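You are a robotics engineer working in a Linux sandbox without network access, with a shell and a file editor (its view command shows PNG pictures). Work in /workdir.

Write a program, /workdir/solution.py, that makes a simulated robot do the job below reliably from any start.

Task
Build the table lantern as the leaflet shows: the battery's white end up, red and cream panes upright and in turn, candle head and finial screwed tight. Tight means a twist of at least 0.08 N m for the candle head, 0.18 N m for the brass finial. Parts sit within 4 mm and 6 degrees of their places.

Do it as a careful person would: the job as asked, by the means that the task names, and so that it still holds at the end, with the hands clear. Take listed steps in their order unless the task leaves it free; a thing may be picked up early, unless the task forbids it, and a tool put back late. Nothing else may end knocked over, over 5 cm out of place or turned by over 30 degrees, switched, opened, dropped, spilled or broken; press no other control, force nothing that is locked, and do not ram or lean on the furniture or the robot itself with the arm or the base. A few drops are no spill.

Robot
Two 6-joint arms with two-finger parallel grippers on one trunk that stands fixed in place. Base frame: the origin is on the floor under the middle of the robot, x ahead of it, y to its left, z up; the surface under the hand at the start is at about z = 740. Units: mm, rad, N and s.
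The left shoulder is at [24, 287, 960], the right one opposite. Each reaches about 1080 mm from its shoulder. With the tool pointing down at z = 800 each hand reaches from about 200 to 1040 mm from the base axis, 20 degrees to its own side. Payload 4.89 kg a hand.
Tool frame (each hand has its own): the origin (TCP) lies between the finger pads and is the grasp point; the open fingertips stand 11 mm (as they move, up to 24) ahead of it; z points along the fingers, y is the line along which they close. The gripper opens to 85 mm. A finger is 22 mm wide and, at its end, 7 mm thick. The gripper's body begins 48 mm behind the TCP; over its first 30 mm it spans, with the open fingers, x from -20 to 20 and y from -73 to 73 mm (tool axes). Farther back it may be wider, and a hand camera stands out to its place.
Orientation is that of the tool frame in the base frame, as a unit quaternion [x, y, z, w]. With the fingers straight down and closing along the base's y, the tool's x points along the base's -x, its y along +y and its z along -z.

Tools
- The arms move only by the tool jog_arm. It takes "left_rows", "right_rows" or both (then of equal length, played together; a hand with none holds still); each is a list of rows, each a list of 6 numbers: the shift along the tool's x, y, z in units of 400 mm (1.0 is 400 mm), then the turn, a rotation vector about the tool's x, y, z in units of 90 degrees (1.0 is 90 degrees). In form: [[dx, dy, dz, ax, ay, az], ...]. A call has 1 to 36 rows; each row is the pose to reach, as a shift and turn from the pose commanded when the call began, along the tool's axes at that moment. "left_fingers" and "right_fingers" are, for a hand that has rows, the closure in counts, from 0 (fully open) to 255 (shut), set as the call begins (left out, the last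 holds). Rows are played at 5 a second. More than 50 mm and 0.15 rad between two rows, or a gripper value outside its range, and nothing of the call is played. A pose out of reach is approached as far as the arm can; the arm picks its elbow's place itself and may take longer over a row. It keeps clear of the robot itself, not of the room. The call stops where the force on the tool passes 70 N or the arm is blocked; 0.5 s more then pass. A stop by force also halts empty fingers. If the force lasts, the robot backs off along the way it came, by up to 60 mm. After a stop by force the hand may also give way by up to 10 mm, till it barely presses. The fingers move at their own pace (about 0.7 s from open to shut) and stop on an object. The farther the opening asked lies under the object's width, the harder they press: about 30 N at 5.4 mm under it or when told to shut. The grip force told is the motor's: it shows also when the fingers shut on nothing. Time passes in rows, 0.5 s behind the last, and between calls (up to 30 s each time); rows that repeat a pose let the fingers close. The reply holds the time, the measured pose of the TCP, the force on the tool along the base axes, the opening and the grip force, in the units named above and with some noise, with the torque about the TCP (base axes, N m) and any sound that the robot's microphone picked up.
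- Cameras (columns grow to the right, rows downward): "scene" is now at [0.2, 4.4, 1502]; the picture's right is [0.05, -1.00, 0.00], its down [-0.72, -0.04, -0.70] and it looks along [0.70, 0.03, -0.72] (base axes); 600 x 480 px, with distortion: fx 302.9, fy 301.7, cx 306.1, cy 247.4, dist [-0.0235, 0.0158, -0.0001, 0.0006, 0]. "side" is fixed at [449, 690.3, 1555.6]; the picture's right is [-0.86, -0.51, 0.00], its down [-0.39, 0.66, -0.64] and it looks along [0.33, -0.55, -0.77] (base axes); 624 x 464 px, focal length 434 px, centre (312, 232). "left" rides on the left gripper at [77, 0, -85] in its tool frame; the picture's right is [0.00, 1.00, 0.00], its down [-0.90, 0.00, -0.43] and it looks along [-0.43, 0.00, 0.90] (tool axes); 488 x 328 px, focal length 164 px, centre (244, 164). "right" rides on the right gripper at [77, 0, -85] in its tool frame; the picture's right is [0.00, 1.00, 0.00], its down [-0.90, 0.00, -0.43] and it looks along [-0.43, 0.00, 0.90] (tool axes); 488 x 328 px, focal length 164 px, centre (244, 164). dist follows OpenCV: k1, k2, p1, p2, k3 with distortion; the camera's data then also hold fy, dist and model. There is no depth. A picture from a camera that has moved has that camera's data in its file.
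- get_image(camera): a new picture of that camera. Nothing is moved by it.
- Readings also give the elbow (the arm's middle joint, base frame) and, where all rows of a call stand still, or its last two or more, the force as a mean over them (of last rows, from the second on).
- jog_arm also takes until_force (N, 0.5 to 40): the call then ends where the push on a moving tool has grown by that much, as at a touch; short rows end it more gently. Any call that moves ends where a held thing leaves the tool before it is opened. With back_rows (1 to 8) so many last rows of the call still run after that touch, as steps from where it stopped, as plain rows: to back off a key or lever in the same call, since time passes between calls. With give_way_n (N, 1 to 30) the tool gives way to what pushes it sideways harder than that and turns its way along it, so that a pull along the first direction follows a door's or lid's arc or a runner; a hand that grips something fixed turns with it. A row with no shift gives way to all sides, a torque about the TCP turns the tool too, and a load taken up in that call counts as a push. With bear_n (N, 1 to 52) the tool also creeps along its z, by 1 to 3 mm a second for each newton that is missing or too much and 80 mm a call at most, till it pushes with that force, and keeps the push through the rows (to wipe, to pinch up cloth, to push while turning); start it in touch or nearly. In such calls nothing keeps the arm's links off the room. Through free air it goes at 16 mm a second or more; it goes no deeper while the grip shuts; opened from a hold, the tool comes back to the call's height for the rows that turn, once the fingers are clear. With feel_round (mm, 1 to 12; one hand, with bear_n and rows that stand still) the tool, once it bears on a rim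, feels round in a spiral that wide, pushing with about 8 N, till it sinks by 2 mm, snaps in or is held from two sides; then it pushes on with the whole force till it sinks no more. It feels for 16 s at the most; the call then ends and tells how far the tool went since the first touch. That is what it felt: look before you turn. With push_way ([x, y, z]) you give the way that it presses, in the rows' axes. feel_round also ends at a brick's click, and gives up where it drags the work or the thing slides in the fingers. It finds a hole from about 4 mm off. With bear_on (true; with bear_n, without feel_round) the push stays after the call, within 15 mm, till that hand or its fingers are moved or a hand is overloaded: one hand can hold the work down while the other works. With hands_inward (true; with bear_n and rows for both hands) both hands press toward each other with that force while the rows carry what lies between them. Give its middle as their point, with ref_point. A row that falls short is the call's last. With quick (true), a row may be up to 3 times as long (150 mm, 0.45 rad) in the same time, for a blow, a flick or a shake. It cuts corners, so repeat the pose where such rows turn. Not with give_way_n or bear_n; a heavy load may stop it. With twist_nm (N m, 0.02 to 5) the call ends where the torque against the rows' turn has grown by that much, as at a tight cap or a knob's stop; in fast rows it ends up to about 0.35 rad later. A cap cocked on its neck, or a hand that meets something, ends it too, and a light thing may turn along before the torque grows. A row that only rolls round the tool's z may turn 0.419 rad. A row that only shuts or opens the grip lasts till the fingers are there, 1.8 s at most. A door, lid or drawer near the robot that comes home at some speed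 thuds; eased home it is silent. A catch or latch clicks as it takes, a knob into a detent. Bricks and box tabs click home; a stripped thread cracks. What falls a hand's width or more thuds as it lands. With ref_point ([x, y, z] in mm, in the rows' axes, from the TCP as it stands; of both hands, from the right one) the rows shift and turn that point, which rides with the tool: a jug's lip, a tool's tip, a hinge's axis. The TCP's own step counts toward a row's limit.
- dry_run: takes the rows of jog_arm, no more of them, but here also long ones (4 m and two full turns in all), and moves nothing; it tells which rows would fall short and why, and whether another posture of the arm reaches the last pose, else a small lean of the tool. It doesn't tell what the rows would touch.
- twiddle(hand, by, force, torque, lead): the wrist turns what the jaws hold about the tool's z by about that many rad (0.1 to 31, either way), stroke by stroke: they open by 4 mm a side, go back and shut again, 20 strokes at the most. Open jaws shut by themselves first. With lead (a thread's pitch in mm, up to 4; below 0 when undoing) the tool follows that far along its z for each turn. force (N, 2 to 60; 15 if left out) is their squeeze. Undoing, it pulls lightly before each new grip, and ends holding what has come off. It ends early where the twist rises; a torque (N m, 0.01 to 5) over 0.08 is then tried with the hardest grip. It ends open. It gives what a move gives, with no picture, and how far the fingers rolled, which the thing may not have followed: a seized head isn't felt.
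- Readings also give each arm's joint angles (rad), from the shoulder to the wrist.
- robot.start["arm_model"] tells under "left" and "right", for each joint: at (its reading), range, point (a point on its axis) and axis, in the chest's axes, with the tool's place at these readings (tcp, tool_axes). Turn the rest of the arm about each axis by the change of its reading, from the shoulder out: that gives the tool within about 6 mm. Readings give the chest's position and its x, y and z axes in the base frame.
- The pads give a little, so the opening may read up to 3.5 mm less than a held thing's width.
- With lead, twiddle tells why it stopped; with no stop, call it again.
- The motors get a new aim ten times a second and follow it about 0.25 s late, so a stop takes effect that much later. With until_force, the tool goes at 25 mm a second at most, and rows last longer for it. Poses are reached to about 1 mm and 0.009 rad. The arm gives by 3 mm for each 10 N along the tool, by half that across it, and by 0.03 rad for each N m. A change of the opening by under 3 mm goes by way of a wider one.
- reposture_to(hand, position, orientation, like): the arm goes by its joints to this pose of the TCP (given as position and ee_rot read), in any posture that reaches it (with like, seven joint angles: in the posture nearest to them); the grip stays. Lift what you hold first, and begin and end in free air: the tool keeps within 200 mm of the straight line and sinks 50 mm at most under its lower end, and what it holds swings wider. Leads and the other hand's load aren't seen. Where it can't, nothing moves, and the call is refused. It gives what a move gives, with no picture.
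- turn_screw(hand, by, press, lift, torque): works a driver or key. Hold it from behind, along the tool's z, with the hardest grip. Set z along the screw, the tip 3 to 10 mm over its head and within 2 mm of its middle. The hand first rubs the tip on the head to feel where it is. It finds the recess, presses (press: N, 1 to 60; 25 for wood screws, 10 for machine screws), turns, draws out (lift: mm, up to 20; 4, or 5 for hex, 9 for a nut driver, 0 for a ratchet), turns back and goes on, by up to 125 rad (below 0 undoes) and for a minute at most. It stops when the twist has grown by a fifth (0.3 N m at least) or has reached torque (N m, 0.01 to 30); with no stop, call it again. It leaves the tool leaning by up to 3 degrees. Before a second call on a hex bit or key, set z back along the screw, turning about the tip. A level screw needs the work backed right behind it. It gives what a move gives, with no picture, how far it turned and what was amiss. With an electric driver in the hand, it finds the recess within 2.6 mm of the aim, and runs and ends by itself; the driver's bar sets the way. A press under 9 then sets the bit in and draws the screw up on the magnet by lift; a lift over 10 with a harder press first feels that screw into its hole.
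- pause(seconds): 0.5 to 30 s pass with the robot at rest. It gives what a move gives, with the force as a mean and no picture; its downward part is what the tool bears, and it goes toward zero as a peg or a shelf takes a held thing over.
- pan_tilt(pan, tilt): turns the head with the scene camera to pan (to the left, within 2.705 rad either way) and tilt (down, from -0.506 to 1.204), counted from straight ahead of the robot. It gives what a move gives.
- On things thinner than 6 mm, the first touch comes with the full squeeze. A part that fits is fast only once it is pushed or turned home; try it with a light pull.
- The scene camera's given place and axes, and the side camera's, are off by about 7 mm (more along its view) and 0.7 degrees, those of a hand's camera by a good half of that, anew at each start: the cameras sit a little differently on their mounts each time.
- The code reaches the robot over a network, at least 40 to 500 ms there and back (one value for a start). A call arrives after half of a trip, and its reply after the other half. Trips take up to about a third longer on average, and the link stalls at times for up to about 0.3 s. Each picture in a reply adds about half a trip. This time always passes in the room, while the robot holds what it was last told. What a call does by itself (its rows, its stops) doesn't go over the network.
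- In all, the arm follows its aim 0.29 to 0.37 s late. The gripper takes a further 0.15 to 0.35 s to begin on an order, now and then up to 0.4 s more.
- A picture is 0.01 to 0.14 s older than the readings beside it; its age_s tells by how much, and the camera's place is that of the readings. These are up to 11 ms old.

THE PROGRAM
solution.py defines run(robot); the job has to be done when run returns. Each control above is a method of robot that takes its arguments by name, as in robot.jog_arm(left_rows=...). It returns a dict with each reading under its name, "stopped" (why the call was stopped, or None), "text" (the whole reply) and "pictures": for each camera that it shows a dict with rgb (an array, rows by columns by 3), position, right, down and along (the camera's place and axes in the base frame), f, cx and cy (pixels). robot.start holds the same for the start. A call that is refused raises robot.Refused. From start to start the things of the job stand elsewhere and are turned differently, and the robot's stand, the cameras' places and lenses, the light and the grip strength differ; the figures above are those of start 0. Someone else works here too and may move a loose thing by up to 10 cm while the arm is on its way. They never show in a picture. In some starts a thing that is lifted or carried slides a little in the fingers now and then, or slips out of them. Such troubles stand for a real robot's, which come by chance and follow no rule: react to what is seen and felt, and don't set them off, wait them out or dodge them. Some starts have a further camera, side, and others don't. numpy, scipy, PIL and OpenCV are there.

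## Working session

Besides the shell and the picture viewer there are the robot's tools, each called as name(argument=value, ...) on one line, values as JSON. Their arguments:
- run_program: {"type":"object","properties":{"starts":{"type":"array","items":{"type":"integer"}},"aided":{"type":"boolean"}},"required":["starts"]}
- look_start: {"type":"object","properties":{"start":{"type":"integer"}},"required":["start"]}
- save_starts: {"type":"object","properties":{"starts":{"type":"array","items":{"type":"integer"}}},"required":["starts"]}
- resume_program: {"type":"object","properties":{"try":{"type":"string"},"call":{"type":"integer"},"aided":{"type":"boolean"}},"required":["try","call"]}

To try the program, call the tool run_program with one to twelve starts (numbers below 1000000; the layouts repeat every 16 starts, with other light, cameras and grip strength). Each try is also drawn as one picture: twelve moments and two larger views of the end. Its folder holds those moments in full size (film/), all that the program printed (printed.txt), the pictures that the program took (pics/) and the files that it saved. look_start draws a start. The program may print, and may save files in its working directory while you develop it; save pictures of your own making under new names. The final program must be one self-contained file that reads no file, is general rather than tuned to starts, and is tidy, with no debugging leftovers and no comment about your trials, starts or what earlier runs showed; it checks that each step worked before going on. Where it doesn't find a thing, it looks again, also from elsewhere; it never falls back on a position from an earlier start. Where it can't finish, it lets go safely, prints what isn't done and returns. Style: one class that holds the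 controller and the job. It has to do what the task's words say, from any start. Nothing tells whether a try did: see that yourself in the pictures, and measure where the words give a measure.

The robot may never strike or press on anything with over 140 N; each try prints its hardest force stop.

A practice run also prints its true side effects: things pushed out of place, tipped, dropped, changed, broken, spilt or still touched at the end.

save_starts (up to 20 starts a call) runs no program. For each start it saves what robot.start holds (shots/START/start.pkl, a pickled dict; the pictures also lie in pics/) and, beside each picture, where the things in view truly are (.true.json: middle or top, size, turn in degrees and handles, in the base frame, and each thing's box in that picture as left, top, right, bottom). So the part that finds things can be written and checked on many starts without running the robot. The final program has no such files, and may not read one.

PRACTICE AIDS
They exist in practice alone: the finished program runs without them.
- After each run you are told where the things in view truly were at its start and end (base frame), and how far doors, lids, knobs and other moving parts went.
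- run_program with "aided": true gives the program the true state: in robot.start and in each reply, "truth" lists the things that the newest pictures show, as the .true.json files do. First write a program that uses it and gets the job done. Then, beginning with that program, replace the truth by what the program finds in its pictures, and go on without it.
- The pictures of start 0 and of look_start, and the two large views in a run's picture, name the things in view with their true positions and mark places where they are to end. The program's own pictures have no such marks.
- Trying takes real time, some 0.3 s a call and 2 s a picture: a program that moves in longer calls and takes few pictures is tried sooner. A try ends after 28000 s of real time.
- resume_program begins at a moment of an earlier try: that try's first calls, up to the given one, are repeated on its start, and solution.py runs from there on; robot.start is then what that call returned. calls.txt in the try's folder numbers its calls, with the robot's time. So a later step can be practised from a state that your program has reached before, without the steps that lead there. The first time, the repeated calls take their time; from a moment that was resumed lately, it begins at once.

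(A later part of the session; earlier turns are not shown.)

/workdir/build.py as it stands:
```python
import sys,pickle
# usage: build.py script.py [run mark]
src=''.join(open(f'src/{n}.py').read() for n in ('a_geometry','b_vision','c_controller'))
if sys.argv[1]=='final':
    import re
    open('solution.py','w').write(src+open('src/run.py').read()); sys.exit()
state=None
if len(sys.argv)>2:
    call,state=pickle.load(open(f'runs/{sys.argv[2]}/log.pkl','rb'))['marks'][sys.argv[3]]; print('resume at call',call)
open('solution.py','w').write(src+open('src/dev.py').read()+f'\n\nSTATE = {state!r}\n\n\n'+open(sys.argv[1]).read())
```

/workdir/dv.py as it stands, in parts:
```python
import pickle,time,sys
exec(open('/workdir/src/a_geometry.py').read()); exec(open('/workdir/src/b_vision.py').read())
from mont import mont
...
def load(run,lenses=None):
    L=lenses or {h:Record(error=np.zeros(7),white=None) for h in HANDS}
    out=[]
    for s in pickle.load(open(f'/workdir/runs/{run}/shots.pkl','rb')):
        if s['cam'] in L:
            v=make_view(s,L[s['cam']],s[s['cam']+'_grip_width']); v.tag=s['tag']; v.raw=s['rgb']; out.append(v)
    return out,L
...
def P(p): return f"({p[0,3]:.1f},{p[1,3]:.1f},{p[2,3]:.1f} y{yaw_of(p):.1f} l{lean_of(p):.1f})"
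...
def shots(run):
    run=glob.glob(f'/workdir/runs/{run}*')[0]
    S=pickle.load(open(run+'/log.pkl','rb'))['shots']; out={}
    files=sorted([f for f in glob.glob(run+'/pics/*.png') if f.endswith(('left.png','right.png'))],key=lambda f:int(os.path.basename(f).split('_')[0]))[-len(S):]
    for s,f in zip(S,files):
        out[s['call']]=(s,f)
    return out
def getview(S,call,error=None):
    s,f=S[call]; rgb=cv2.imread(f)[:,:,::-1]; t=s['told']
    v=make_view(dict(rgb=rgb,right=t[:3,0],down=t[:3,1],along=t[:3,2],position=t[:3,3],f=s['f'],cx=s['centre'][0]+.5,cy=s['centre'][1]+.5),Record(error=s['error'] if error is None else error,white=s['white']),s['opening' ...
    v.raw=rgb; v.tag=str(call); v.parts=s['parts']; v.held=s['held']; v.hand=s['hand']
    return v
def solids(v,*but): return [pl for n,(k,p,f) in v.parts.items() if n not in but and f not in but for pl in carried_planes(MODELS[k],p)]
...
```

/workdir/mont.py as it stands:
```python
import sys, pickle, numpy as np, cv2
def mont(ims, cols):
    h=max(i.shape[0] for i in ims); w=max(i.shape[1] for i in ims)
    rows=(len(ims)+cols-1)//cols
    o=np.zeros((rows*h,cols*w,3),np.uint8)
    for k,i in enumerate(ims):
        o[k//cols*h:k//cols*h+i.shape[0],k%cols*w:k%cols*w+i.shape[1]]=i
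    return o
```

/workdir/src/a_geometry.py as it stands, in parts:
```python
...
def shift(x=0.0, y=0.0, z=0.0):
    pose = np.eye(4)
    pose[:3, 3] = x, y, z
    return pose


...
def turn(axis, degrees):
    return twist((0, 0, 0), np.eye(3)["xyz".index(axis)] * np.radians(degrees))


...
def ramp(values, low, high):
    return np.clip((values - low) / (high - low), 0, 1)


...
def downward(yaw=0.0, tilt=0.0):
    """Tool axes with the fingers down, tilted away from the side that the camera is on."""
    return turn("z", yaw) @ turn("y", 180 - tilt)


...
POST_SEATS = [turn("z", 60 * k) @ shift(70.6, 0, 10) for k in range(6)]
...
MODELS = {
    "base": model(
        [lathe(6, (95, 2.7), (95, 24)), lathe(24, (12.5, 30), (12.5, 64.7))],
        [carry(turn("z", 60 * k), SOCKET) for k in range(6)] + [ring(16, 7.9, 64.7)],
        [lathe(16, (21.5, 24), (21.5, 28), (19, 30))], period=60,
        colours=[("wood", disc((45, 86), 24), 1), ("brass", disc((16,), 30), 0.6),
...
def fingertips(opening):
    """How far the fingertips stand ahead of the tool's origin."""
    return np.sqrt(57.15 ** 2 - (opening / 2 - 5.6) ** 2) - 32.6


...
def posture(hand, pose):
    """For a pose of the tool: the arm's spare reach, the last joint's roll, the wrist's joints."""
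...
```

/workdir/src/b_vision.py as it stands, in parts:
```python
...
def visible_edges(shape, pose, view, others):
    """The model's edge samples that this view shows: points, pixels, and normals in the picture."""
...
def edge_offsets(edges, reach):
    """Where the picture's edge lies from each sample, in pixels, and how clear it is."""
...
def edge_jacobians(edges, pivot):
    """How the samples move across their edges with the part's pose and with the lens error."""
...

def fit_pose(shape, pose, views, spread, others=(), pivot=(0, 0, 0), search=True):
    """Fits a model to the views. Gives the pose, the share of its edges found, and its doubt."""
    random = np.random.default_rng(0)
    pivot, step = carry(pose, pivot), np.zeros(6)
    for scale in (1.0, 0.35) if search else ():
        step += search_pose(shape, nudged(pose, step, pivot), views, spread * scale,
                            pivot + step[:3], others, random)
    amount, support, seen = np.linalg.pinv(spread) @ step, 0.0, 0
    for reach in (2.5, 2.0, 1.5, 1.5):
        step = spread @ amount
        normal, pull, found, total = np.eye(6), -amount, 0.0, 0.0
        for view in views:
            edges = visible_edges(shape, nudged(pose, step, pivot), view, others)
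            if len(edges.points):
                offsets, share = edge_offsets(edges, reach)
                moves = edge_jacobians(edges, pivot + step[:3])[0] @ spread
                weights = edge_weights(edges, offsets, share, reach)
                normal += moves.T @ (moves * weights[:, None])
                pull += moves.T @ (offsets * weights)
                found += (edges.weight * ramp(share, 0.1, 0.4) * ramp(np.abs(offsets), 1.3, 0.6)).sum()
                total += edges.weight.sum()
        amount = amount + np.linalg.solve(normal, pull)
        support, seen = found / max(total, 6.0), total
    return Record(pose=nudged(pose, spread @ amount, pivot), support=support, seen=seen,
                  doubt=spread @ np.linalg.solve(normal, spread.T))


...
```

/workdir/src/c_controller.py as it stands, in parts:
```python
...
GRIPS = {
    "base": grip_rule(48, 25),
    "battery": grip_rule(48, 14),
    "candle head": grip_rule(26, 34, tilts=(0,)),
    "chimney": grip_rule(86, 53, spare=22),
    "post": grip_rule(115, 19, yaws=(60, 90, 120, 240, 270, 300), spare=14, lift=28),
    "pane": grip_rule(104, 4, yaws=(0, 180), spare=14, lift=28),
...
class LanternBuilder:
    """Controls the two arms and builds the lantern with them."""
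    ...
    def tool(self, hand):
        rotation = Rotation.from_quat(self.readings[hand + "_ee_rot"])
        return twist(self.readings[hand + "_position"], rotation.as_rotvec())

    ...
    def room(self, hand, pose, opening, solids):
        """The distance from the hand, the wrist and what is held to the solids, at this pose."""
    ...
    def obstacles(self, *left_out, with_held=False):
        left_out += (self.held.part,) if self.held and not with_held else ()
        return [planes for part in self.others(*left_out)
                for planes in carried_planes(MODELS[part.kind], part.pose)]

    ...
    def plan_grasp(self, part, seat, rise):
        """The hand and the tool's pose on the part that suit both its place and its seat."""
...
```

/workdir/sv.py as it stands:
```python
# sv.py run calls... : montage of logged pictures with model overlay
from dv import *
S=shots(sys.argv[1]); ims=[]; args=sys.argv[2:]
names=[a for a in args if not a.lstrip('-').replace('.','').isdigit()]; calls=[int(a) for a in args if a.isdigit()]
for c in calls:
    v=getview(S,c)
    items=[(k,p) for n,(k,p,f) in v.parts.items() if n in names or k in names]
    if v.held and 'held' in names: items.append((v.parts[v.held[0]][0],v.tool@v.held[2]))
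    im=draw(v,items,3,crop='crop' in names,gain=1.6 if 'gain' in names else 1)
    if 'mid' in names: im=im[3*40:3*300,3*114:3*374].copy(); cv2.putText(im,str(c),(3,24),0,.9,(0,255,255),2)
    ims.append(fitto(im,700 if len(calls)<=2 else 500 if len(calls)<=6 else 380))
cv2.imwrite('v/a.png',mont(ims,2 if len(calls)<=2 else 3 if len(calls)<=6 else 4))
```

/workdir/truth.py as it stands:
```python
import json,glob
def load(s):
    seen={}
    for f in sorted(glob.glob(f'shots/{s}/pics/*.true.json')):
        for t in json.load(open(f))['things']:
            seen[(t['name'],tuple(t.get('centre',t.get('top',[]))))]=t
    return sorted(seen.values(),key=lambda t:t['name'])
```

```bash
cd /workdir; cat >> dv.py <<'EOF'
def state(run,mark):
    import base64,zlib
    run=glob.glob(f'/workdir/runs/{run}*')[0]
    call,blob=pickle.load(open(run+'/log.pkl','rb'))['marks'][mark]
    b=LanternBuilder.__new__(LanternBuilder); vars(b).update(pickle.loads(zlib.decompress(base64.b64decode(blob))))
    b.note=lambda *w: print(*[(f"{P(x.pose)} s{x.support:.2f} n{x.seen:.0f}" if isinstance(x,Record) else x) for x in w])
    return b
EOF
cat > t11.py <<'EOF'
from dv import *
b=state('011','chimney'); base=b.parts['base']
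b.parts['chimney'].pose = base.pose @ shift(z=26)
part=b.parts['post 0']
for h in (126,120,115,110):
  for yaw in (90,270):
    rule=GRIPS['post']
    grasp = shift(z=h) @ downward(yaw, 0) @ shift(z=12 - fingertips(rule.width))
    out=[]
    for pose in [part.pose]+[base.pose@s for s in POST_SEATS]:
        p=pose@grasp; out.append((round(posture('left',p).spare),round(posture('left',p).roll),round(float(b.room('left',p,33,b.obstacles(part))),1)))
    print(h,yaw,out)
EOF
python3 t11.py
```

```text
126 90 [(113, -96, 7.2), (71, 84, 14.0), (107, 139, 14.0), (176, -162, 14.0), (209, -97, 14.0), (168, -32, 14.0), (99, 28, 14.0)]
126 270 [(113, 84, 7.2), (71, -96, 14.0), (107, -41, 14.0), (176, 18, 14.0), (209, 83, 14.0), (168, 148, 14.0), (99, -152, 14.0)]
120 90 [(115, -96, 3.5), (72, 84, 14.0), (108, 139, 14.0), (178, -162, 14.0), (211, -97, 14.0), (169, -32, 14.0), (100, 28, 14.0)]
120 270 [(115, 84, 3.5), (72, -96, 14.0), (108, -41, 14.0), (178, 18, 14.0), (211, 83, 14.0), (169, 148, 14.0), (100, -152, 14.0)]
115 90 [(116, -96, 1.3), (73, 84, 14.0), (109, 139, 14.0), (179, -162, 14.0), (212, -97, 14.0), (170, -32, 14.0), (102, 28, 14.0)]
115 270 [(116, 84, 1.3), (73, -96, 14.0), (109, -41, 14.0), (179, 18, 14.0), (212, 83, 14.0), (170, 148, 14.0), (102, -152, 14.0)]
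110 90 [(117, -96, -0.2), (74, 84, 14.0), (111, 139, 14.0), (180, -162, 14.0), (213, -97, 14.0), (172, -32, 14.0), (103, 28, 14.0)]
110 270 [(117, 84, -0.2), (74, -96, 14.0), (111, -41, 14.0), (180, 18, 14.0), (213, 83, 14.0), (172, 148, 14.0), (103, -152, 14.0)]
```

```bash
cd /workdir; sed -i 's/"post": grip_rule(115, 19, yaws=(60, 90, 120, 240, 270, 300), spare=14/"post": grip_rule(120, 19, yaws=(60, 90, 120, 240, 270, 300), spare=11/' src/c_controller.py; cat > t11.py <<'EOF'
from dv import *
b=state('011','chimney'); base=b.parts['base']
b.parts['chimney'].pose = base.pose @ shift(z=26)
for k in range(6):
    part=b.parts[f'post {k}']
    b.plan_grasp(part,base.pose@POST_SEATS[k],28); part.pose=base.pose@POST_SEATS[k]; part.frame=base
for h in (104,108,112):
  GRIPS['pane'].height=h
  for k in range(6):
    part=b.parts[f'pane {k}']; seat=base.pose@turn('z',30+60*k)@shift(63,0,26)@turn('z',90)
    grasp = shift(z=h) @ downward(0, 0) @ shift(z=12 - fingertips(4))
    print(h,k,[ (round(posture('left',p@grasp).spare),round(float(b.room('left',p@grasp,18,b.obstacles(part))),1)) for p in (part.pose,seat)])
EOF
python3 t11.py;  python3 build.py s5.py 011_start0 chimney
```

```text
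plan post ('left', 0, 90, 40)
plan post ('left', 0, 270, 38)
plan post ('left', 0, 270, 37)
plan post ('left', 0, 270, 6)
plan post ('left', 0, 90, 4)
plan post ('left', 0, 90, 4)
104 0 [(6, 5.0), (89, 8.3)]
104 1 [(-8, 5.0), (143, 8.3)]
104 2 [(-23, 5.0), (196, 8.3)]
104 3 [(-39, 5.0), (192, 8.3)]
104 4 [(-56, 5.0), (135, 8.3)]
104 5 [(-74, 5.0), (85, 8.3)]
108 0 [(5, 8.0), (88, 9.9)]
108 1 [(-9, 8.0), (142, 9.9)]
108 2 [(-24, 8.0), (195, 9.9)]
108 3 [(-40, 8.0), (191, 9.9)]
108 4 [(-57, 8.0), (134, 9.9)]
108 5 [(-75, 8.0), (84, 9.9)]
112 0 [(4, 10.5), (87, 9.9)]
112 1 [(-10, 10.5), (141, 9.9)]
112 2 [(-25, 10.5), (194, 9.9)]
112 3 [(-41, 10.5), (190, 9.9)]
112 4 [(-58, 10.5), (133, 9.9)]
112 5 [(-76, 10.5), (83, 9.9)]
resume at call 291
```

resume_program(try="011_start0", call=291)

```text
start 0: the program ran to its end; ended at 1175 s after 156 calls; force stops 0; side effects: none; picture: runs/016_start0/film.png
truly, at the start (base frame, mm): lantern base middle [824.0, 188.0, 772.0], turned 15.0 degrees; lantern post middle [831.0, 492.0, 817.0], turned 179.0 degrees; red lantern pane middle [857.0, 36.0, 808.0], turned -2.0 degrees; lantern post middle [829.0, 422.0, 817.0], turned 179.0 degrees; cream lantern pane middle [853.0, -69.0, 808.0], turned -2.0 degrees; lantern post middle [827.0, 352.0, 817.0], turned 179.0 degrees; red lantern pane middle [856.0, 1.0, 808.0], turned -2.0 degrees; lantern post middle [885.0, 491.0, 817.0], turned 179.0 degrees; cream lantern pane middle [852.0, -104.0, 808.0], turned -2.0 degrees; lantern post middle [883.0, 421.0, 817.0], turned 179.0 degrees; red lantern pane middle [855.0, -34.0, 808.0], turned -2.0 degrees; lantern post middle [881.0, 351.0, 817.0], turned 179.0 degrees; cream lantern pane middle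 [851.0, -139.0, 808.0], turned -2.0 degrees; blue battery middle [986.0, 448.0, 764.0], turned -65.0 degrees; frosted chimney middle [614.0, 111.0, 790.0], turned 4.0 degrees; lantern crown middle [652.0, 408.0, 779.0], turned -94.0 degrees
truly, at the end (base frame, mm): lantern base middle [665.0, -20.0, 772.0], turned -32.0 degrees; lantern post middle [667.0, 50.0, 821.0], turned 88.0 degrees; red lantern pane middle [857.0, 36.0, 808.0], turned -2.0 degrees; lantern post middle [727.0, 13.0, 821.0], turned 28.0 degrees; cream lantern pane middle [853.0, -69.0, 808.0], turned -2.0 degrees; lantern post middle [724.0, -57.0, 821.0], turned -32.0 degrees; red lantern pane middle [856.0, 1.0, 808.0], turned -2.0 degrees; lantern post middle [885.0, 491.0, 817.0], turned 179.0 degrees; cream lantern pane middle [852.0, -104.0, 808.0], turned -2.0 degrees; lantern post middle [859.0, 425.0, 813.0], turned -178.0 degrees; red lantern pane middle [855.0, -34.0, 808.0], turned -2.0 degrees; lantern post middle [606.0, 17.0, 821.0], turned 148.0 degrees; cream lantern pane middle [851.0, -139.0, 808.0], turned -2.0 degrees; frosted chimney middle [664.0, -20.0, 816.0], turned 2.0 degrees; lantern crown middle [652.0, 408.0, 779.0], turned -94.0 degrees; lantern roof middle [656.0, -245.0, 763.0], turned -134.0 degrees
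0.13]
[408]   track base 0.44 (664.6,-19.7,740.0 y-32.1 l0.0) s0.80 n238 [ 0.11 -0.17]
[408]   in hand [np.float64(0.7), np.float64(0.7)] (599.2,19.1,778.3 y147.7 l0.3) s0.70 n66 pinch [0.4  0.2  0.48] foot [0.36 0.31 0.48] [-0.05 -0.02  0.28]
[411] hover post (-0.4,0.2,18.6 y-0.2 l0.3) [-0.5 -0.1  0.2]
[419]     < jog_arm stopped in row 11 (left hand): touch
[420]   track base 0.44 (664.8,-19.7,740.0 y-32.1 l0.0) s0.81 n216 [0.11 0.01]
[420]   in hand [np.float64(0.78), np.float64(0.78)] (605.5,17.0,749.4 y147.7 l0.2) s0.78 n49 pinch [0.45 0.15 0.56] foot [0.4  0.34 0.55] [-0.09 -0.02  0.41]
[420] DOWN post True [-2.07  0.39 18.42] [-1.11  0.6  -0.48] [-0.93  0.42 -0.58] [0.1 0.  1.5] [0.05, 0.06, -0.04] 18.9
[423]   track base 0.43 (664.7,-19.7,740.0 y-32.0 l0.0) s0.81 n301 [-0.04  0.03]
[423] placed (604.9,17.7,747.1 y147.8 l0.6) s0.79 n57 top [ -0.46  -1.39 139.14] -0.2194853125965963
[423] MARK post 3 t 1117.1
[423] plan post ('left', 0, 90, 4)
[427]   track post rack 0.97 (855.9,421.7,740.0 y-1.5 l0.0) s0.69 n142 [-0.28 -0.26]
[429]   in rack (883.3,421.1,746.0 y178.2 l0.2) s0.87 n58 [0.35 0.12 0.  ]
[444]   gripped 18.7 29.9 [0.3 0.3 0.2]
[445]   lifted 18.4 [-0.9 -0.5  0. ]
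[446]   in hand [np.float64(0.34), np.float64(0.45)] (882.5,422.0,766.1 y178.1 l0.2) s0.45 n65 pinch [0.04 0.07 7.98] foot [0.03 0.08 7.98] [-0.   -0.01  0.06]
[447]     < jog_arm stopped in row 7 (left hand): the held thing left the tool; the commanded pose is now the measured one
Traceback (most recent call last):
  File "solution.py", line 1202, in run
    script(b)
    ~~~~~~^^^
  File "solution.py", line 1243, in script
    hand, local, left = insert(b, part, POST_SEATS[k], 26)
                        ~~~~~~^^^^^^^^^^^^^^^^^^^^^^^^^^^^
  File "solution.py", line 1226, in insert
    hand, local = hover(b, part, local, entry)
                  ~~~~~^^^^^^^^^^^^^^^^^^^^^^^
  File "solution.py", line 1219, in hover
    b.travel(hand, goal(12))
    ~~~~~~~~^^^^^^^^^^^^^^^^
  File "solution.py", line 772, in travel
    self.cross(hand, goal)
    ~~~~~~~~~~^^^^^^^^^^^^
  File "solution.py", line 794, in cross
    self.glide(hand, *best[1], goal, step=30 if loaded else 45)
    ~~~~~~~~~~^^^^^^^^^^^^^^^^^^^^^^^^^^^^^^^^^^^^^^^^^^^^^^^^^
  File "solution.py", line 733, in glide
    raise RuntimeError(f"the {hand} arm was stopped: {stopped}")
RuntimeError: the left arm was stopped: stopped in row 7 (left hand): the held thing left the tool; the commanded pose is now the measured one
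```

```bash
cd /workdir; grep -v "track\|in rack" runs/016_start0/printed.txt | cut -c1-230 | head -70; tail -22 runs/016_start0/calls.txt; python3 sv.py 016 429 446 mid held gain
```

```text
[291] plan post ('left', 0, 90, 40)
[305]   gripped 18.6 29.3 [ 0.1  0.3 -0.3]
[306]   lifted 18.6 [-0.5 -0.2 -0.3]
[307]   in hand [np.float64(0.66), np.float64(0.66)] (827.6,353.0,774.6 y178.4 l0.1) s0.66 n65 pinch [-0.14  0.22 -0.02] foot [-0.19  0.25 -0.02] [-0.01 -0.02 -0.13]
[310]   in hand [np.float64(0.78), np.float64(0.78)] (723.2,-57.7,778.4 y-32.5 l0.5) s0.78 n65 pinch [-0.27  0.33 -0.04] foot [-0.38  0.45 -0.04] [-0.06 -0.05 -0.24]
[312] hover post (-0.3,0.1,17.7 y-0.1 l0.2) [ 0.8 -0.8 -0.8]
[314]     < jog_arm stopped in row 11 (left hand): touch
[315]   in hand [np.float64(0.8), np.float64(0.8)] (724.8,-55.5,750.4 y-32.4 l0.4) s0.80 n48 pinch [-0.44  0.32 -0.19] foot [-0.54  0.39 -0.19] [-0.03 -0.04 -0.3 ]
[315] DOWN post True [-0.36  0.21 17.84] [0.16 1.6  0.04] [0.31 1.55 0.39] [0.6 0.2 0.9] [-0.02, 0.0, -0.04] 18.6
[318] placed (723.7,-57.1,747.0 y-33.1 l0.6) s0.88 n56 top [ -0.23   1.4  138.98] -0.39896884253029874
[318] MARK post 0 t 899.6
[318] plan post ('left', 0, 270, 38)
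[336]   gripped 18.5 29.9 [-0.3 -0.2 -0.4]
[337]   lifted 18.5 [-0.8 -0.3 -0.4]
[338]   in hand [np.float64(0.72), np.float64(0.72)] (828.9,423.0,774.2 y178.4 l0.2) s0.72 n65 pinch [0.12 0.13 0.18] foot [0.08 0.11 0.18] [ 0.01 -0.02  0.05]
[341]   in hand [np.float64(0.72), np.float64(0.69)] (730.2,13.0,776.0 y27.5 l0.4) s0.72 n65 pinch [0.25 0.15 0.3 ] foot [0.22 0.23 0.3 ] [-0.04 -0.01  0.14]
[348] hover post (-0.2,0.3,17.6 y-0.0 l0.3) [-0.7  0.4  0. ]
[350]     < jog_arm stopped in row 11 (left hand): touch
[351]   in hand [np.float64(0.74), np.float64(0.74)] (728.1,13.3,749.8 y27.5 l0.2) s0.74 n48 pinch [0.22 0.21 0.25] foot [0.18 0.25 0.25] [-0.02 -0.01  0.15]
[351] DOWN post True [-0.03  0.29 18.9 ] [ 1.04 -1.23 -0.5 ] [ 1.21 -0.54 -0.16] [-0.2  0.   2. ] [-0.02, 0.08, -0.01] 18.5
[354] placed (726.8,13.7,749.4 y28.4 l0.1) s0.72 n56 top [ -0.09   0.13 141.39] 0.3117224422405157
[354] MARK post 1 t 969.3
[354] plan post ('left', 0, 270, 37)
[367]   gripped 18.4 30.1 [ 0.5 -0.4 -0.4]
[368]   lifted 18.4 [-0.1 -0.3 -0.2]
[369]   in hand [np.float64(0.79), np.float64(0.82)] (829.9,491.9,773.9 y178.6 l0.1) s0.79 n65 pinch [0.21 0.1  0.28] foot [0.17 0.22 0.28] [-0.05 -0.02  0.15]
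[372]   in hand [np.float64(0.83), np.float64(0.84)] (668.8,50.4,778.0 y88.4 l0.1) s0.83 n65 pinch [0.31 0.15 0.39] foot [0.27 0.28 0.39] [-0.06 -0.02  0.21]
[377] hover post (-0.2,-0.5,17.3 y0.0 l0.1) [ 0.6 -1.1  0. ]
[385]     < jog_arm stopped in row 11 (left hand): touch
[386]   in hand [np.float64(0.79), np.float64(0.79)] (667.4,51.2,749.8 y87.3 l0.3) s0.79 n48 pinch [0.36 0.14 0.44] foot [0.32 0.27 0.44] [-0.06 -0.02  0.23]
[386] DOWN post True [ 0.34 -0.11 18.11] [-0.38 -0.06 -0.19] [ 0.24  0.23 -0.15] [ 0.2 -0.5  0.7] [-0.04, -0.02, 0.02] 18.4
[389] placed (667.0,51.0,748.6 y88.1 l0.2) s0.86 n56 top [ -0.06  -0.38 140.59] 0.12173408807110311
[389] MARK post 2 t 1037.6
[389] plan post ('left', 0, 270, 6)
[403]   gripped 18.9 29.5 [-0.4  0.7  0.4]
[404]   lifted 18.9 [ 0.  -0.1 -1.3]
[405]   in hand [np.float64(0.73), np.float64(0.75)] (881.6,350.0,773.3 y179.5 l0.4) s0.73 n66 pinch [0.14 0.15 0.2 ] foot [0.12 0.14 0.2 ] [ 0.   -0.01  0.13]
[408]   in hand [np.float64(0.7), np.float64(0.7)] (599.2,19.1,778.3 y147.7 l0.3) s0.70 n66 pinch [0.4  0.2  0.48] foot [0.36 0.31 0.48] [-0.05 -0.02  0.28]
[411] hover post (-0.4,0.2,18.6 y-0.2 l0.3) [-0.5 -0.1  0.2]
[419]     < jog_arm stopped in row 11 (left hand): touch
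[420]   in hand [np.float64(0.78), np.float64(0.78)] (605.5,17.0,749.4 y147.7 l0.2) s0.78 n49 pinch [0.45 0.15 0.56] foot [0.4  0.34 0.55] [-0.09 -0.02  0.41]
[420] DOWN post True [-2.07  0.39 18.42] [-1.11  0.6  -0.48] [-0.93  0.42 -0.58] [0.1 0.  1.5] [0.05, 0.06, -0.04] 18.9
[423] placed (604.9,17.7,747.1 y147.8 l0.6) s0.79 n57 top [ -0.46  -1.39 139.14] -0.2194853125965963
[423] MARK post 3 t 1117.1
[423] plan post ('left', 0, 90, 4)
[444]   gripped 18.7 29.9 [0.3 0.3 0.2]
[445]   lifted 18.4 [-0.9 -0.5  0. ]
[446]   in hand [np.float64(0.34), np.float64(0.45)] (882.5,422.0,766.1 y178.1 l0.2) s0.45 n65 pinch [0.04 0.07 7.98] foot [0.03 0.08 7.98] [-0.   -0.01  0.06]
[447]     < jog_arm stopped in row 7 (left hand): the held thing left the tool; the commanded pose is now the measured one
Traceback (most recent call last):
  File "solution.py", line 1202, in run
    script(b)
    ~~~~~~^^^
  File "solution.py", line 1243, in script
    hand, local, left = insert(b, part, POST_SEATS[k], 26)
                        ~~~~~~^^^^^^^^^^^^^^^^^^^^^^^^^^^^
  File "solution.py", line 1226, in insert
    hand, local = hover(b, part, local, entry)
                  ~~~~~^^^^^^^^^^^^^^^^^^^^^^^
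  File "solution.py", line 1219, in hover
    b.travel(hand, goal(12))
    ~~~~~~~~^^^^^^^^^^^^^^^^
  File "solution.py", line 772, in travel
    self.cross(hand, goal)
    ~~~~~~~~~~^^^^^^^^^^^^
  File "solution.py", line 794, in cross
    self.glide(hand, *best[1], goal, step=30 if loaded else 45)
    ~~~~~~~~~~^^^^^^^^^^^^^^^^^^^^^^^^^^^^^^^^^^^^^^^^^^^^^^^^^
  File "solution.py", line 733, in glide
    raise RuntimeError(f"the {hand} arm was stopped: {stopped}")
426 1130.4 s jog_arm
427 1130.9 s get_image
428 1133.1 s jog_arm
429 1133.7 s get_image
430 1136.3 s jog_arm
431 1137.8 s jog_arm
432 1139.1 s jog_arm
433 1140.5 s jog_arm
434 1141.9 s jog_arm
435 1143.2 s jog_arm
436 1144.6 s jog_arm
437 1148.5 s jog_arm
438 1150.0 s jog_arm
439 1151.4 s jog_arm
440 1152.7 s jog_arm
441 1154.1 s jog_arm
442 1155.5 s jog_arm
443 1156.8 s jog_arm
444 1158.9 s jog_arm
445 1161.5 s jog_arm
446 1162.2 s get_image
447 1174.7 s jog_arm
```

View /workdir/runs/016_start0/film.png

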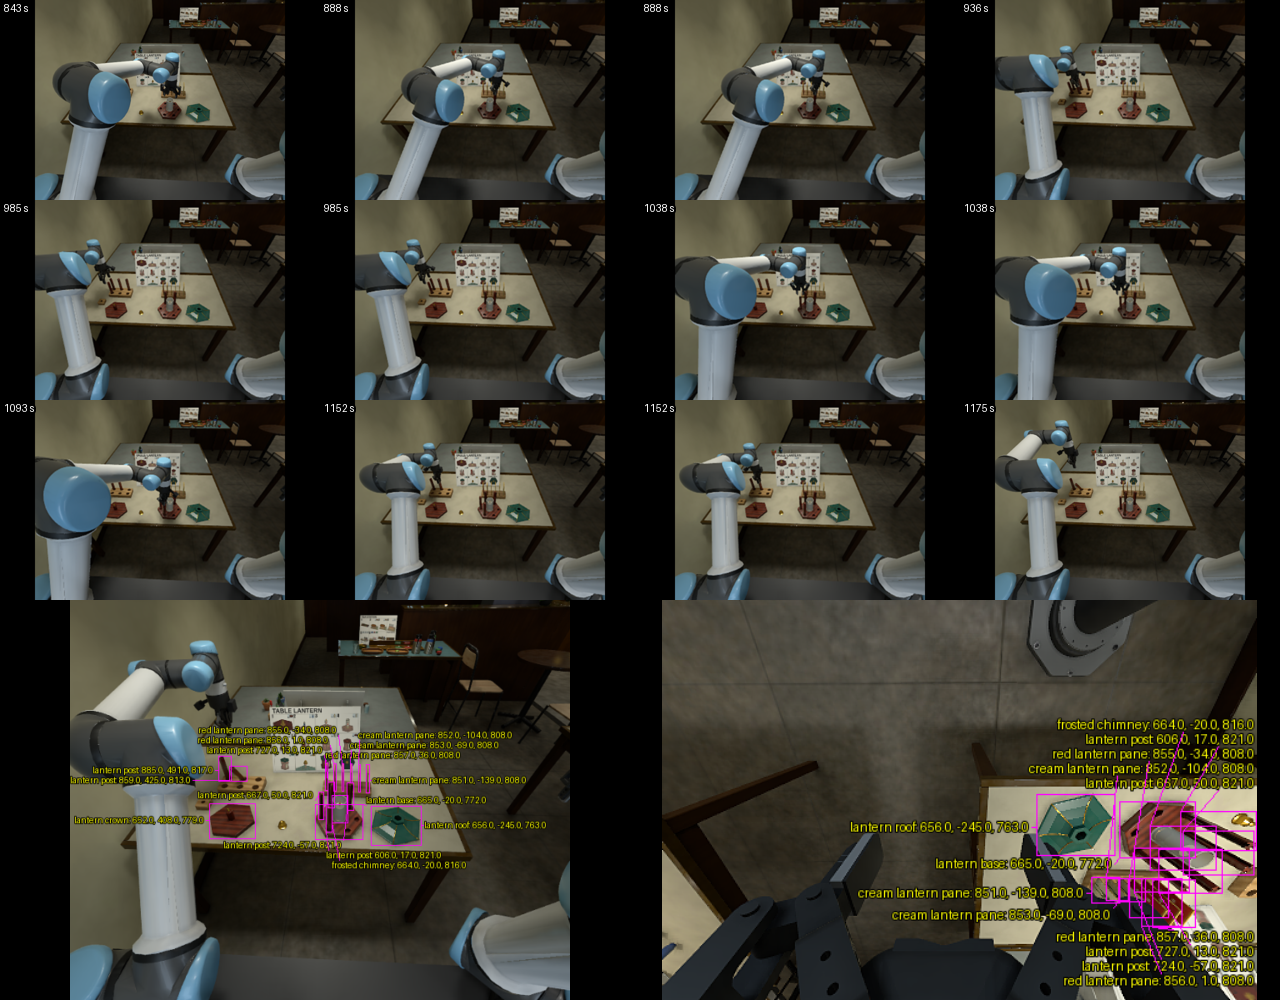

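View /workdir/v/a.png

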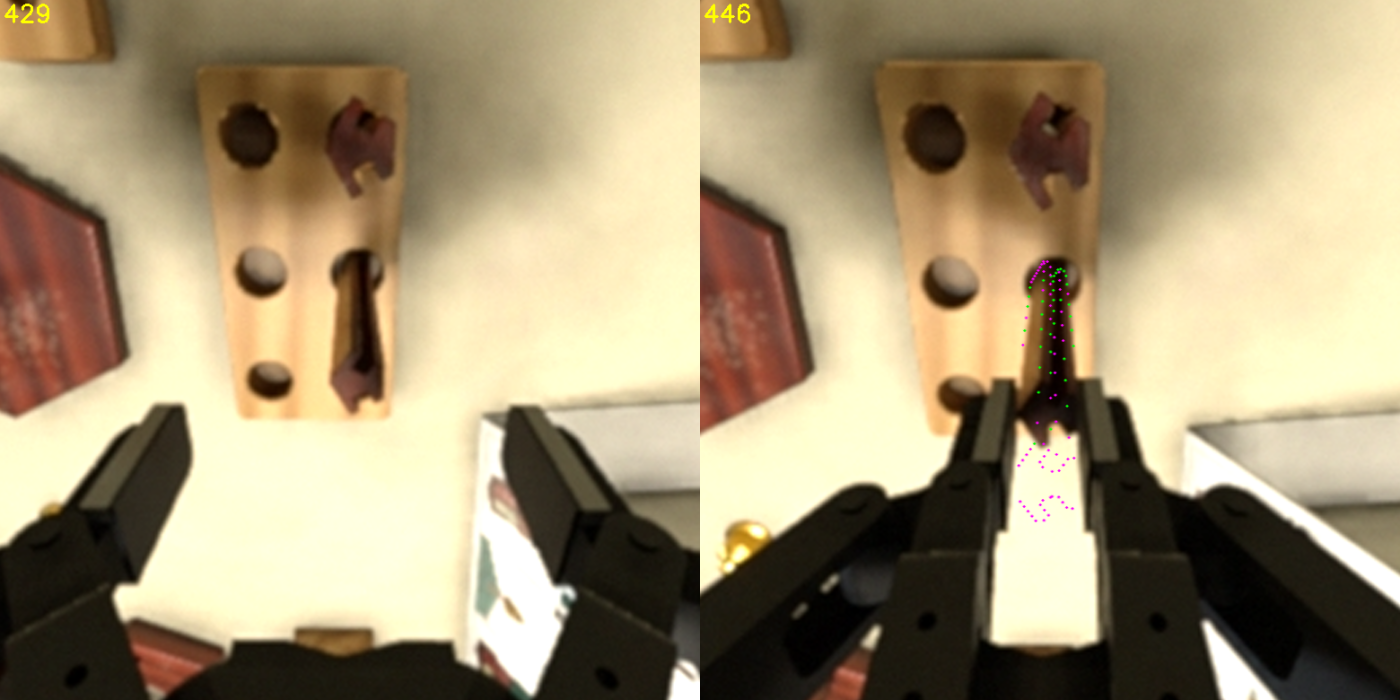

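```bash
cd /workdir; python3 - <<'EOF'
s=open('src/b_vision.py').read()
s=s.replace('''def fit_pose(shape, pose, views, spread, others=(), pivot=(0, 0, 0), search=True):''','''def edges_met(edges, offsets, share):
    return (edges.weight * ramp(share, 0.1, 0.4) * ramp(np.abs(offsets), 1.3, 0.6)).sum()


def support_for(shape, pose, view, others):
    """The share of the model's edges that the view shows where this pose puts them."""
    edges = visible_edges(shape, pose, view, others)
    if not len(edges.points):
        return 0.0
    return edges_met(edges, *edge_offsets(edges, 1.5)) / max(edges.weight.sum(), 6.0)


def fit_pose(shape, pose, views, spread, others=(), pivot=(0, 0, 0), search=True):''')
s=s.replace("found += (edges.weight * ramp(share, 0.1, 0.4) * ramp(np.abs(offsets), 1.3, 0.6)).sum()","found += edges_met(edges, offsets, share)")
open('src/b_vision.py','w').write(s)
EOF
cat > t12.py <<'EOF'
from dv import *
for run,calls in (('016',(307,310,315,369,372,446)),('010',None),('011',None)):
  S=shots(run)
  for c in calls or S:
    v=getview(S,c)
    if not v.held: continue
    n=v.held[0]; kind=v.parts[n][0]; pose=v.tool@v.held[2]; t=time.time(); sol=solids(v,n)
    r=[support_for(MODELS[kind],shift(z=-d)@pose,v,sol) for d in np.arange(-4,38,1.5)]
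    print(run,c,kind,' '.join(f'{100*x:2.0f}' for x in r),round(time.time()-t,2))
EOF
python3 t12.py
```

```text
016 307 post 46 52 56 56 43 38 35 32 34 32 38 40 44 46 49 51 47 51 44 42 47 49 48 51 49 47 52 53 0.33
016 310 post 61 64 73 71 49 46 45 44 41 44 46 51 55 51 56 58 58 58 56 55 60 55 50 59 59 62 58 54 0.33
016 315 post 46 50 78 69 45 46 48 53 49 44 49 49 47 52 52 52 55 56 59 61 54 56 57 55 57 56 57 54 0.22
016 369 post 52 52 59 80 63 47 49 51 54 51 58 54 52 62 64 62 60 67 63 52 60 64 62 61 62 64 64 60 0.33
016 372 post 57 61 61 82 62 60 60 59 56 58 51 49 55 62 65 60 57 62 58 56 56 56 54 54 57 56 53 54 0.32
016 446 post 34 35 34 34 38 45 37 41 42 42 37 37 35 34 38 47 46 41 47 46 58 60 53 45 38 43 48 41 0.42
010 190 battery 57 67 76 76 47 50 57 49 54 54 56 53 54 50 48 41 46 49 45 45 42 45 40 40 46 48 27 24 0.33
010 193 battery 51 48 49 46 53 55 84 49 44 48 59 51 62 55 54 64 58 58 57 54 59 54 56 58 54 50 51 47 0.24
010 199 battery 56 54 46 56 89 79 61 66 65 64 68 70 64 61 71 64 51 67 70 73 69 66 61 60 56 42 55 80 0.26
010 202 battery 31 16 29 83 13 51 12 58  1 41  3  2 21 25  0  0  0  0  0  0  0  0  0  0  0  0  0  0 0.18
010 224 candle head 20 38 62 72 23 21 38 25 30 23 31 28 36 28 32 32 23 28 29 25 25 19 21 24 23 34 29 29 0.24
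010 226 candle head 12 27 55 77 46 32 36 28 33 29 28 39 38 45 39 41 38 30 24 26 33 28 33 30 29 26 30 34 0.24
010 230 candle head 23 40 67 87 34 42 40 36 40 41 29 23 19 22 28 24 37 27 31 19 26 34 33 28 28 34 37 38 0.23
010 239 candle head  1 20 67 86 35 25 19 20 20 20 22 24 23 24 33 29 32 27 26 32 29 31 27 21 25 26 23 42 0.24
010 241 candle head 42 55 79 79 55 45 42 42 43 45 51 50 50 41 39 37 36 36 40 43 33 33 35 37 38 40 34 33 0.25
010 243 candle head 44 60 78 88 53 49 44 45 46 47 49 50 48 45 37 34 39 40 47 47 47 53 50 47 46 39 41 42 0.24
010 245 candle head 43 53 71 93 72 50 44 45 50 53 50 46 45 47 47 37 33 35 48 49 44 44 43 45 41 40 42 43 0.23
011 262 chimney 49 56 82 64 68 56 48 47 44 41 39 35 36 38 38 36 38 39 40 39 38 38 38 39 39 41 40 37 0.29
011 264 chimney 53 48 74 75 59 62 47 49 47 44 43 40 38 39 41 42 40 42 43 46 45 42 40 43 45 45 42 42 0.29
011 272 chimney 53 52 65 79 54 61 49 48 47 47 44 39 40 45 46 41 41 44 46 46 48 45 45 44 47 49 49 44 0.27
011 283 chimney 55 62 78 87 62 66 52 49 49 46 46 45 42 41 42 41 40 40 44 46 46 41 44 48 42 45 46 43 0.28
011 305 post 47 46 50 60 52 41 45 41 38 37 34 40 46 44 39 45 46 42 44 46 50 49 47 49 51 47 54 47 0.35
011 308 post 45 45 46 51 49 52 55 65 71 56 53 53 47 53 54 50 49 47 51 51 54 57 57 52 54 49 46 52 0.32
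011 315 post 43 41 45 43 41 43 46 65 72 55 47 46 49 50 47 45 42 43 45 45 49 59 55 48 50 48 43 49 0.32
011 318 post 37 39 45 42 44 51 61 74 53 45 46 50 49 52 45 46 43 45 51 58 58 51 52 48 46 52 52 53 0.31
011 335 post 58 63 65 68 69 56 55 56 55 50 52 54 50 50 57 57 58 62 61 57 63 57 56 59 60 57 54 51 0.32
011 338 post 44 37 38 47 53 44 42 38 42 40 36 34 37 40 46 47 48 45 48 50 45 43 42 50 49 51 51 49 0.4
011 346 post 34 37 47 64 57 49 47 48 43 40 39 34 39 43 45 49 51 51 44 46 45 54 56 51 49 43 43 44 0.33
011 355 post 37 39 55 68 50 44 42 47 45 39 33 37 39 42 47 51 53 54 41 41 45 52 52 49 47 45 45 48 0.3
```

```bash
cd /workdir; cat > t12.py <<'EOF'
from dv import *
def sup(shape,pose,view,others):
    e=visible_edges(shape,pose,view,others)
    if not len(e.points): return 0,0
    mv=np.abs(edge_jacobians(e,pose[:3,3])[0][:,2]); e.weight=e.weight*mv**2
    return edges_met(e,*edge_offsets(e,1.5))/(e.weight.sum()+1.0), e.weight.sum()
for run,calls in (('016',(307,310,315,369,372,446)),('010',None),('011',None)):
  S=shots(run)
  for c in calls or S:
    v=getview(S,c)
    if not v.held: continue
    n=v.held[0]; kind=v.parts[n][0]; pose=v.tool@v.held[2]; t=time.time(); sol=solids(v,n)
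    r=[sup(MODELS[kind],shift(z=-d)@pose,v,sol) for d in np.arange(-4,36,1.)]
    print(run,c,kind[:6],' '.join(f'{100*x[0]:2.0f}' for x in r),round(r[4][1]),round(r[-1][1]))
EOF
python3 t12.py
```

```text
016 307 post 10 19 33 51 67 39 19 21 20 18  8 13 12 11 10 10 15 27 28 32 29 35 36 34 23 34 31 25 17 20 33 38 31 33 35 31 28 33 32 37 17 5
016 310 post 16 26 29 57 76 48 16 23 25 32 31 22 18 17 12 12 15 17 27 27 29 29 36 32 29 29 32 31 25 36 40 30 29 25 30 30 34 36 35 33 17 5
016 315 post 15 18 26 81 77 22  9 19 21 24 22 28 22  9 14 21 21 19 16 23 29 32 29 29 34 26 28 39 44 39 29 33 38 37 23 28 36 41 35 37 15 5
016 369 post 15 18 11 21 64 88 35 24 15 19 25 33 36 22 27 28 22 19 22 41 43 43 38 55 38 41 41 40 25 17 29 32 37 35 39 36 31 32 31 36 16 5
016 372 post 20 35 18 24 90 69 24 29 25 35 48 42 33 45 33 24 25 27 32 35 50 44 43 35 27 32 39 36 31 28 31 23 28 28 30 31 29 25 21 23 16 5
016 446 post  2  1  3  6  2  5  8 12 13  6 12 13 15 12 12 12 11 13 12 14 10 14 26 29 23 15 15 22 30 31 54 65 55 37 27 21 14 19 40 47 16 5
010 190 batter 20 35 42 43 69 43 12 18 26 38 13 21 29 32 38 33 31 30 37 40 25 22 12 13 19 31 30 20 21 22 21 30 17 17 24 22 36 44 43 11 16 14
010 193 batter 14 13 17 20 14  9 35 12 72 84 28 12 23 15 28 37 10 25 32 11 11 10 31 35 16 18 16 17 20 20 33 31 28 24 23 21 23 22 18 24 18 12
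010 199 batter 31 19 17  9 30 26 74 77 15 23 33 18 28 32 10 28 36 14 15 18 19 33 18 12  5 22 16 30 42 44 34 26 28 26 23 28 32 13  4 24 18 12
010 202 batter 32 27 31 30 57 82 13 33 47 13 51 52  1 41 30  3 17  0 22 35  1  0  0  0  0  0  0  0  0  0  0  0  0  0  0  0  0  0  0  0 15 0
010 224 candle 17 24 16 38 62 50 18  9 31 35 18 16 15 10 14 21 20 18 19 16 11 14 26 23 14 20 21 14 10 21 22 15 11 17 20 19 25 33 34 32 10 5
010 226 candle 11 22 24 38 73 42 11 10 20 19 13 16 21 20 13 11 18 23 23 28 25 16 19 37 39 32 29 21 17 19 32 34 36 31 15 22 26 19 21 21 10 5
010 230 candle 23 24 12 43 84 41  7 15 15 18 14 19 22 20 20 15 18 15 16 18 24 21  9 29 39 20 16 26 22 12 29 31 30 35 23 26 19 18 23 21 10 5
010 239 candle  2  4  6 41 84 40  9  3  6  8 11  8 15 15 13 12 12 14 18 25 18 23 20 22 32 30 20 14 21 27 32 24 28 20 21  7  6  4  5 11 10 2
010 241 candle 15 14 18 60 65 34 20 18 17 11  7 13 13  7 19 24 22 18 23 16  5 11 14  4 11 16 18 18 17 10  2  1  2  3  2  7 12 14 15  8 12 3
010 243 candle  3 11 19 41 80 46  8  9  7  4  6  6  7  9 11 13 13 19 18  9  5  3  7  9 18 18 10 16 19 12  8 17 17 15  9 11 12  9  7  4 12 2
010 245 candle  8 17 15 20 64 81 27  6  3  2  6  7 11 15 17 14 12  9  6  6 14 14 11  3  2 16 20 27 21 14 19 19 20 12 18 16 14 17 21 21 12 3
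011 262 chimne  3  3 22 54 25 19 42 28 10  7  8  7  3  2  2  1  1  0  0  0  0  0  0  1  1  1  1  1  2  2  1  0  0  3  5  6  4  3  3  5 21 8
011 264 chimne 26 13  2 61 78 19 19 41 20  8  8 12  8  4  6  7  4  0  0  0  1  1  1  1  1  1  2  2  2  2  2  1  1  1  2  4  4  7  8  4 22 8
011 272 chimne 25 27  2 37 78 24 13 38 26 12  9 11  8  6  5  2  1  1  1  1  2  2  1  1  1  2  2  2  2  2  2  2  1  2  2  7  6  6  8  6 23 9
011 283 chimne 22 31 17 53 87 22 15 38 28 12  9  8 12 10  6  6  6  8  6  0  0  0  0  0  1  1  2  3  4  4  6  3  0  8 16 12  4  9 17 12 22 8
011 305 post 19 15 25 44 58 48 32 13 24 26 30 16 18 16  8  9 15 18 19 26 17 11 23 31 36 31 28 31 36 34 29 38 35 32 32 28 38 37 37 43 14 5
011 308 post  8  6 10 13 14 18 10 17 26 24 34 75 64 29 13 17 20 19 19 23 22 24 26 18 17 17 16 25 28 25 32 31 30 31 25 28 33 24 22 18 13 4
011 315 post 10  6  7 21 20 14  9 10 15 21 45 71 65 38 18 17 16 18 24 23 20 17 18 19 15 17 14 20 20 19 24 34 45 39 35 31 39 37 28 23 14 4
011 318 post  3  9 11 16 10  4 15 23 24 45 82 60 25 13 17 20 25 22 20 26 15 18 21 19 14 20 23 36 41 42 38 32 23 32 29 32 29 35 42 33 14 5
011 335 post 21 18 39 41 36 57 59 26 18 29 30 25 21 17 15 20 26 26 23 19 26 33 41 31 30 43 39 37 34 30 46 36 33 24 30 33 27 29 30 22 13 4
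011 338 post 20 15 17 19 28 58 69 46 26 30 26 23 30 24 22 21 16 17 10 17 23 28 23 25 32 34 28 31 41 42 29 26 24 26 32 35 33 37 43 37 13 4
011 346 post  9 16 12 29 56 72 33 23 29 30 28 31 33 28 19 17 19 12 18 24 28 30 29 49 45 34 40 39 43 33 36 46 42 40 36 35 34 33 35 26 14 5
011 355 post 11 15 22 38 69 48 28 25 17 18 32 36 24 19 19 11 11 13 19 25 28 35 38 46 37 46 48 28 33 35 40 45 40 41 41 36 32 33 33 32 14 5
```

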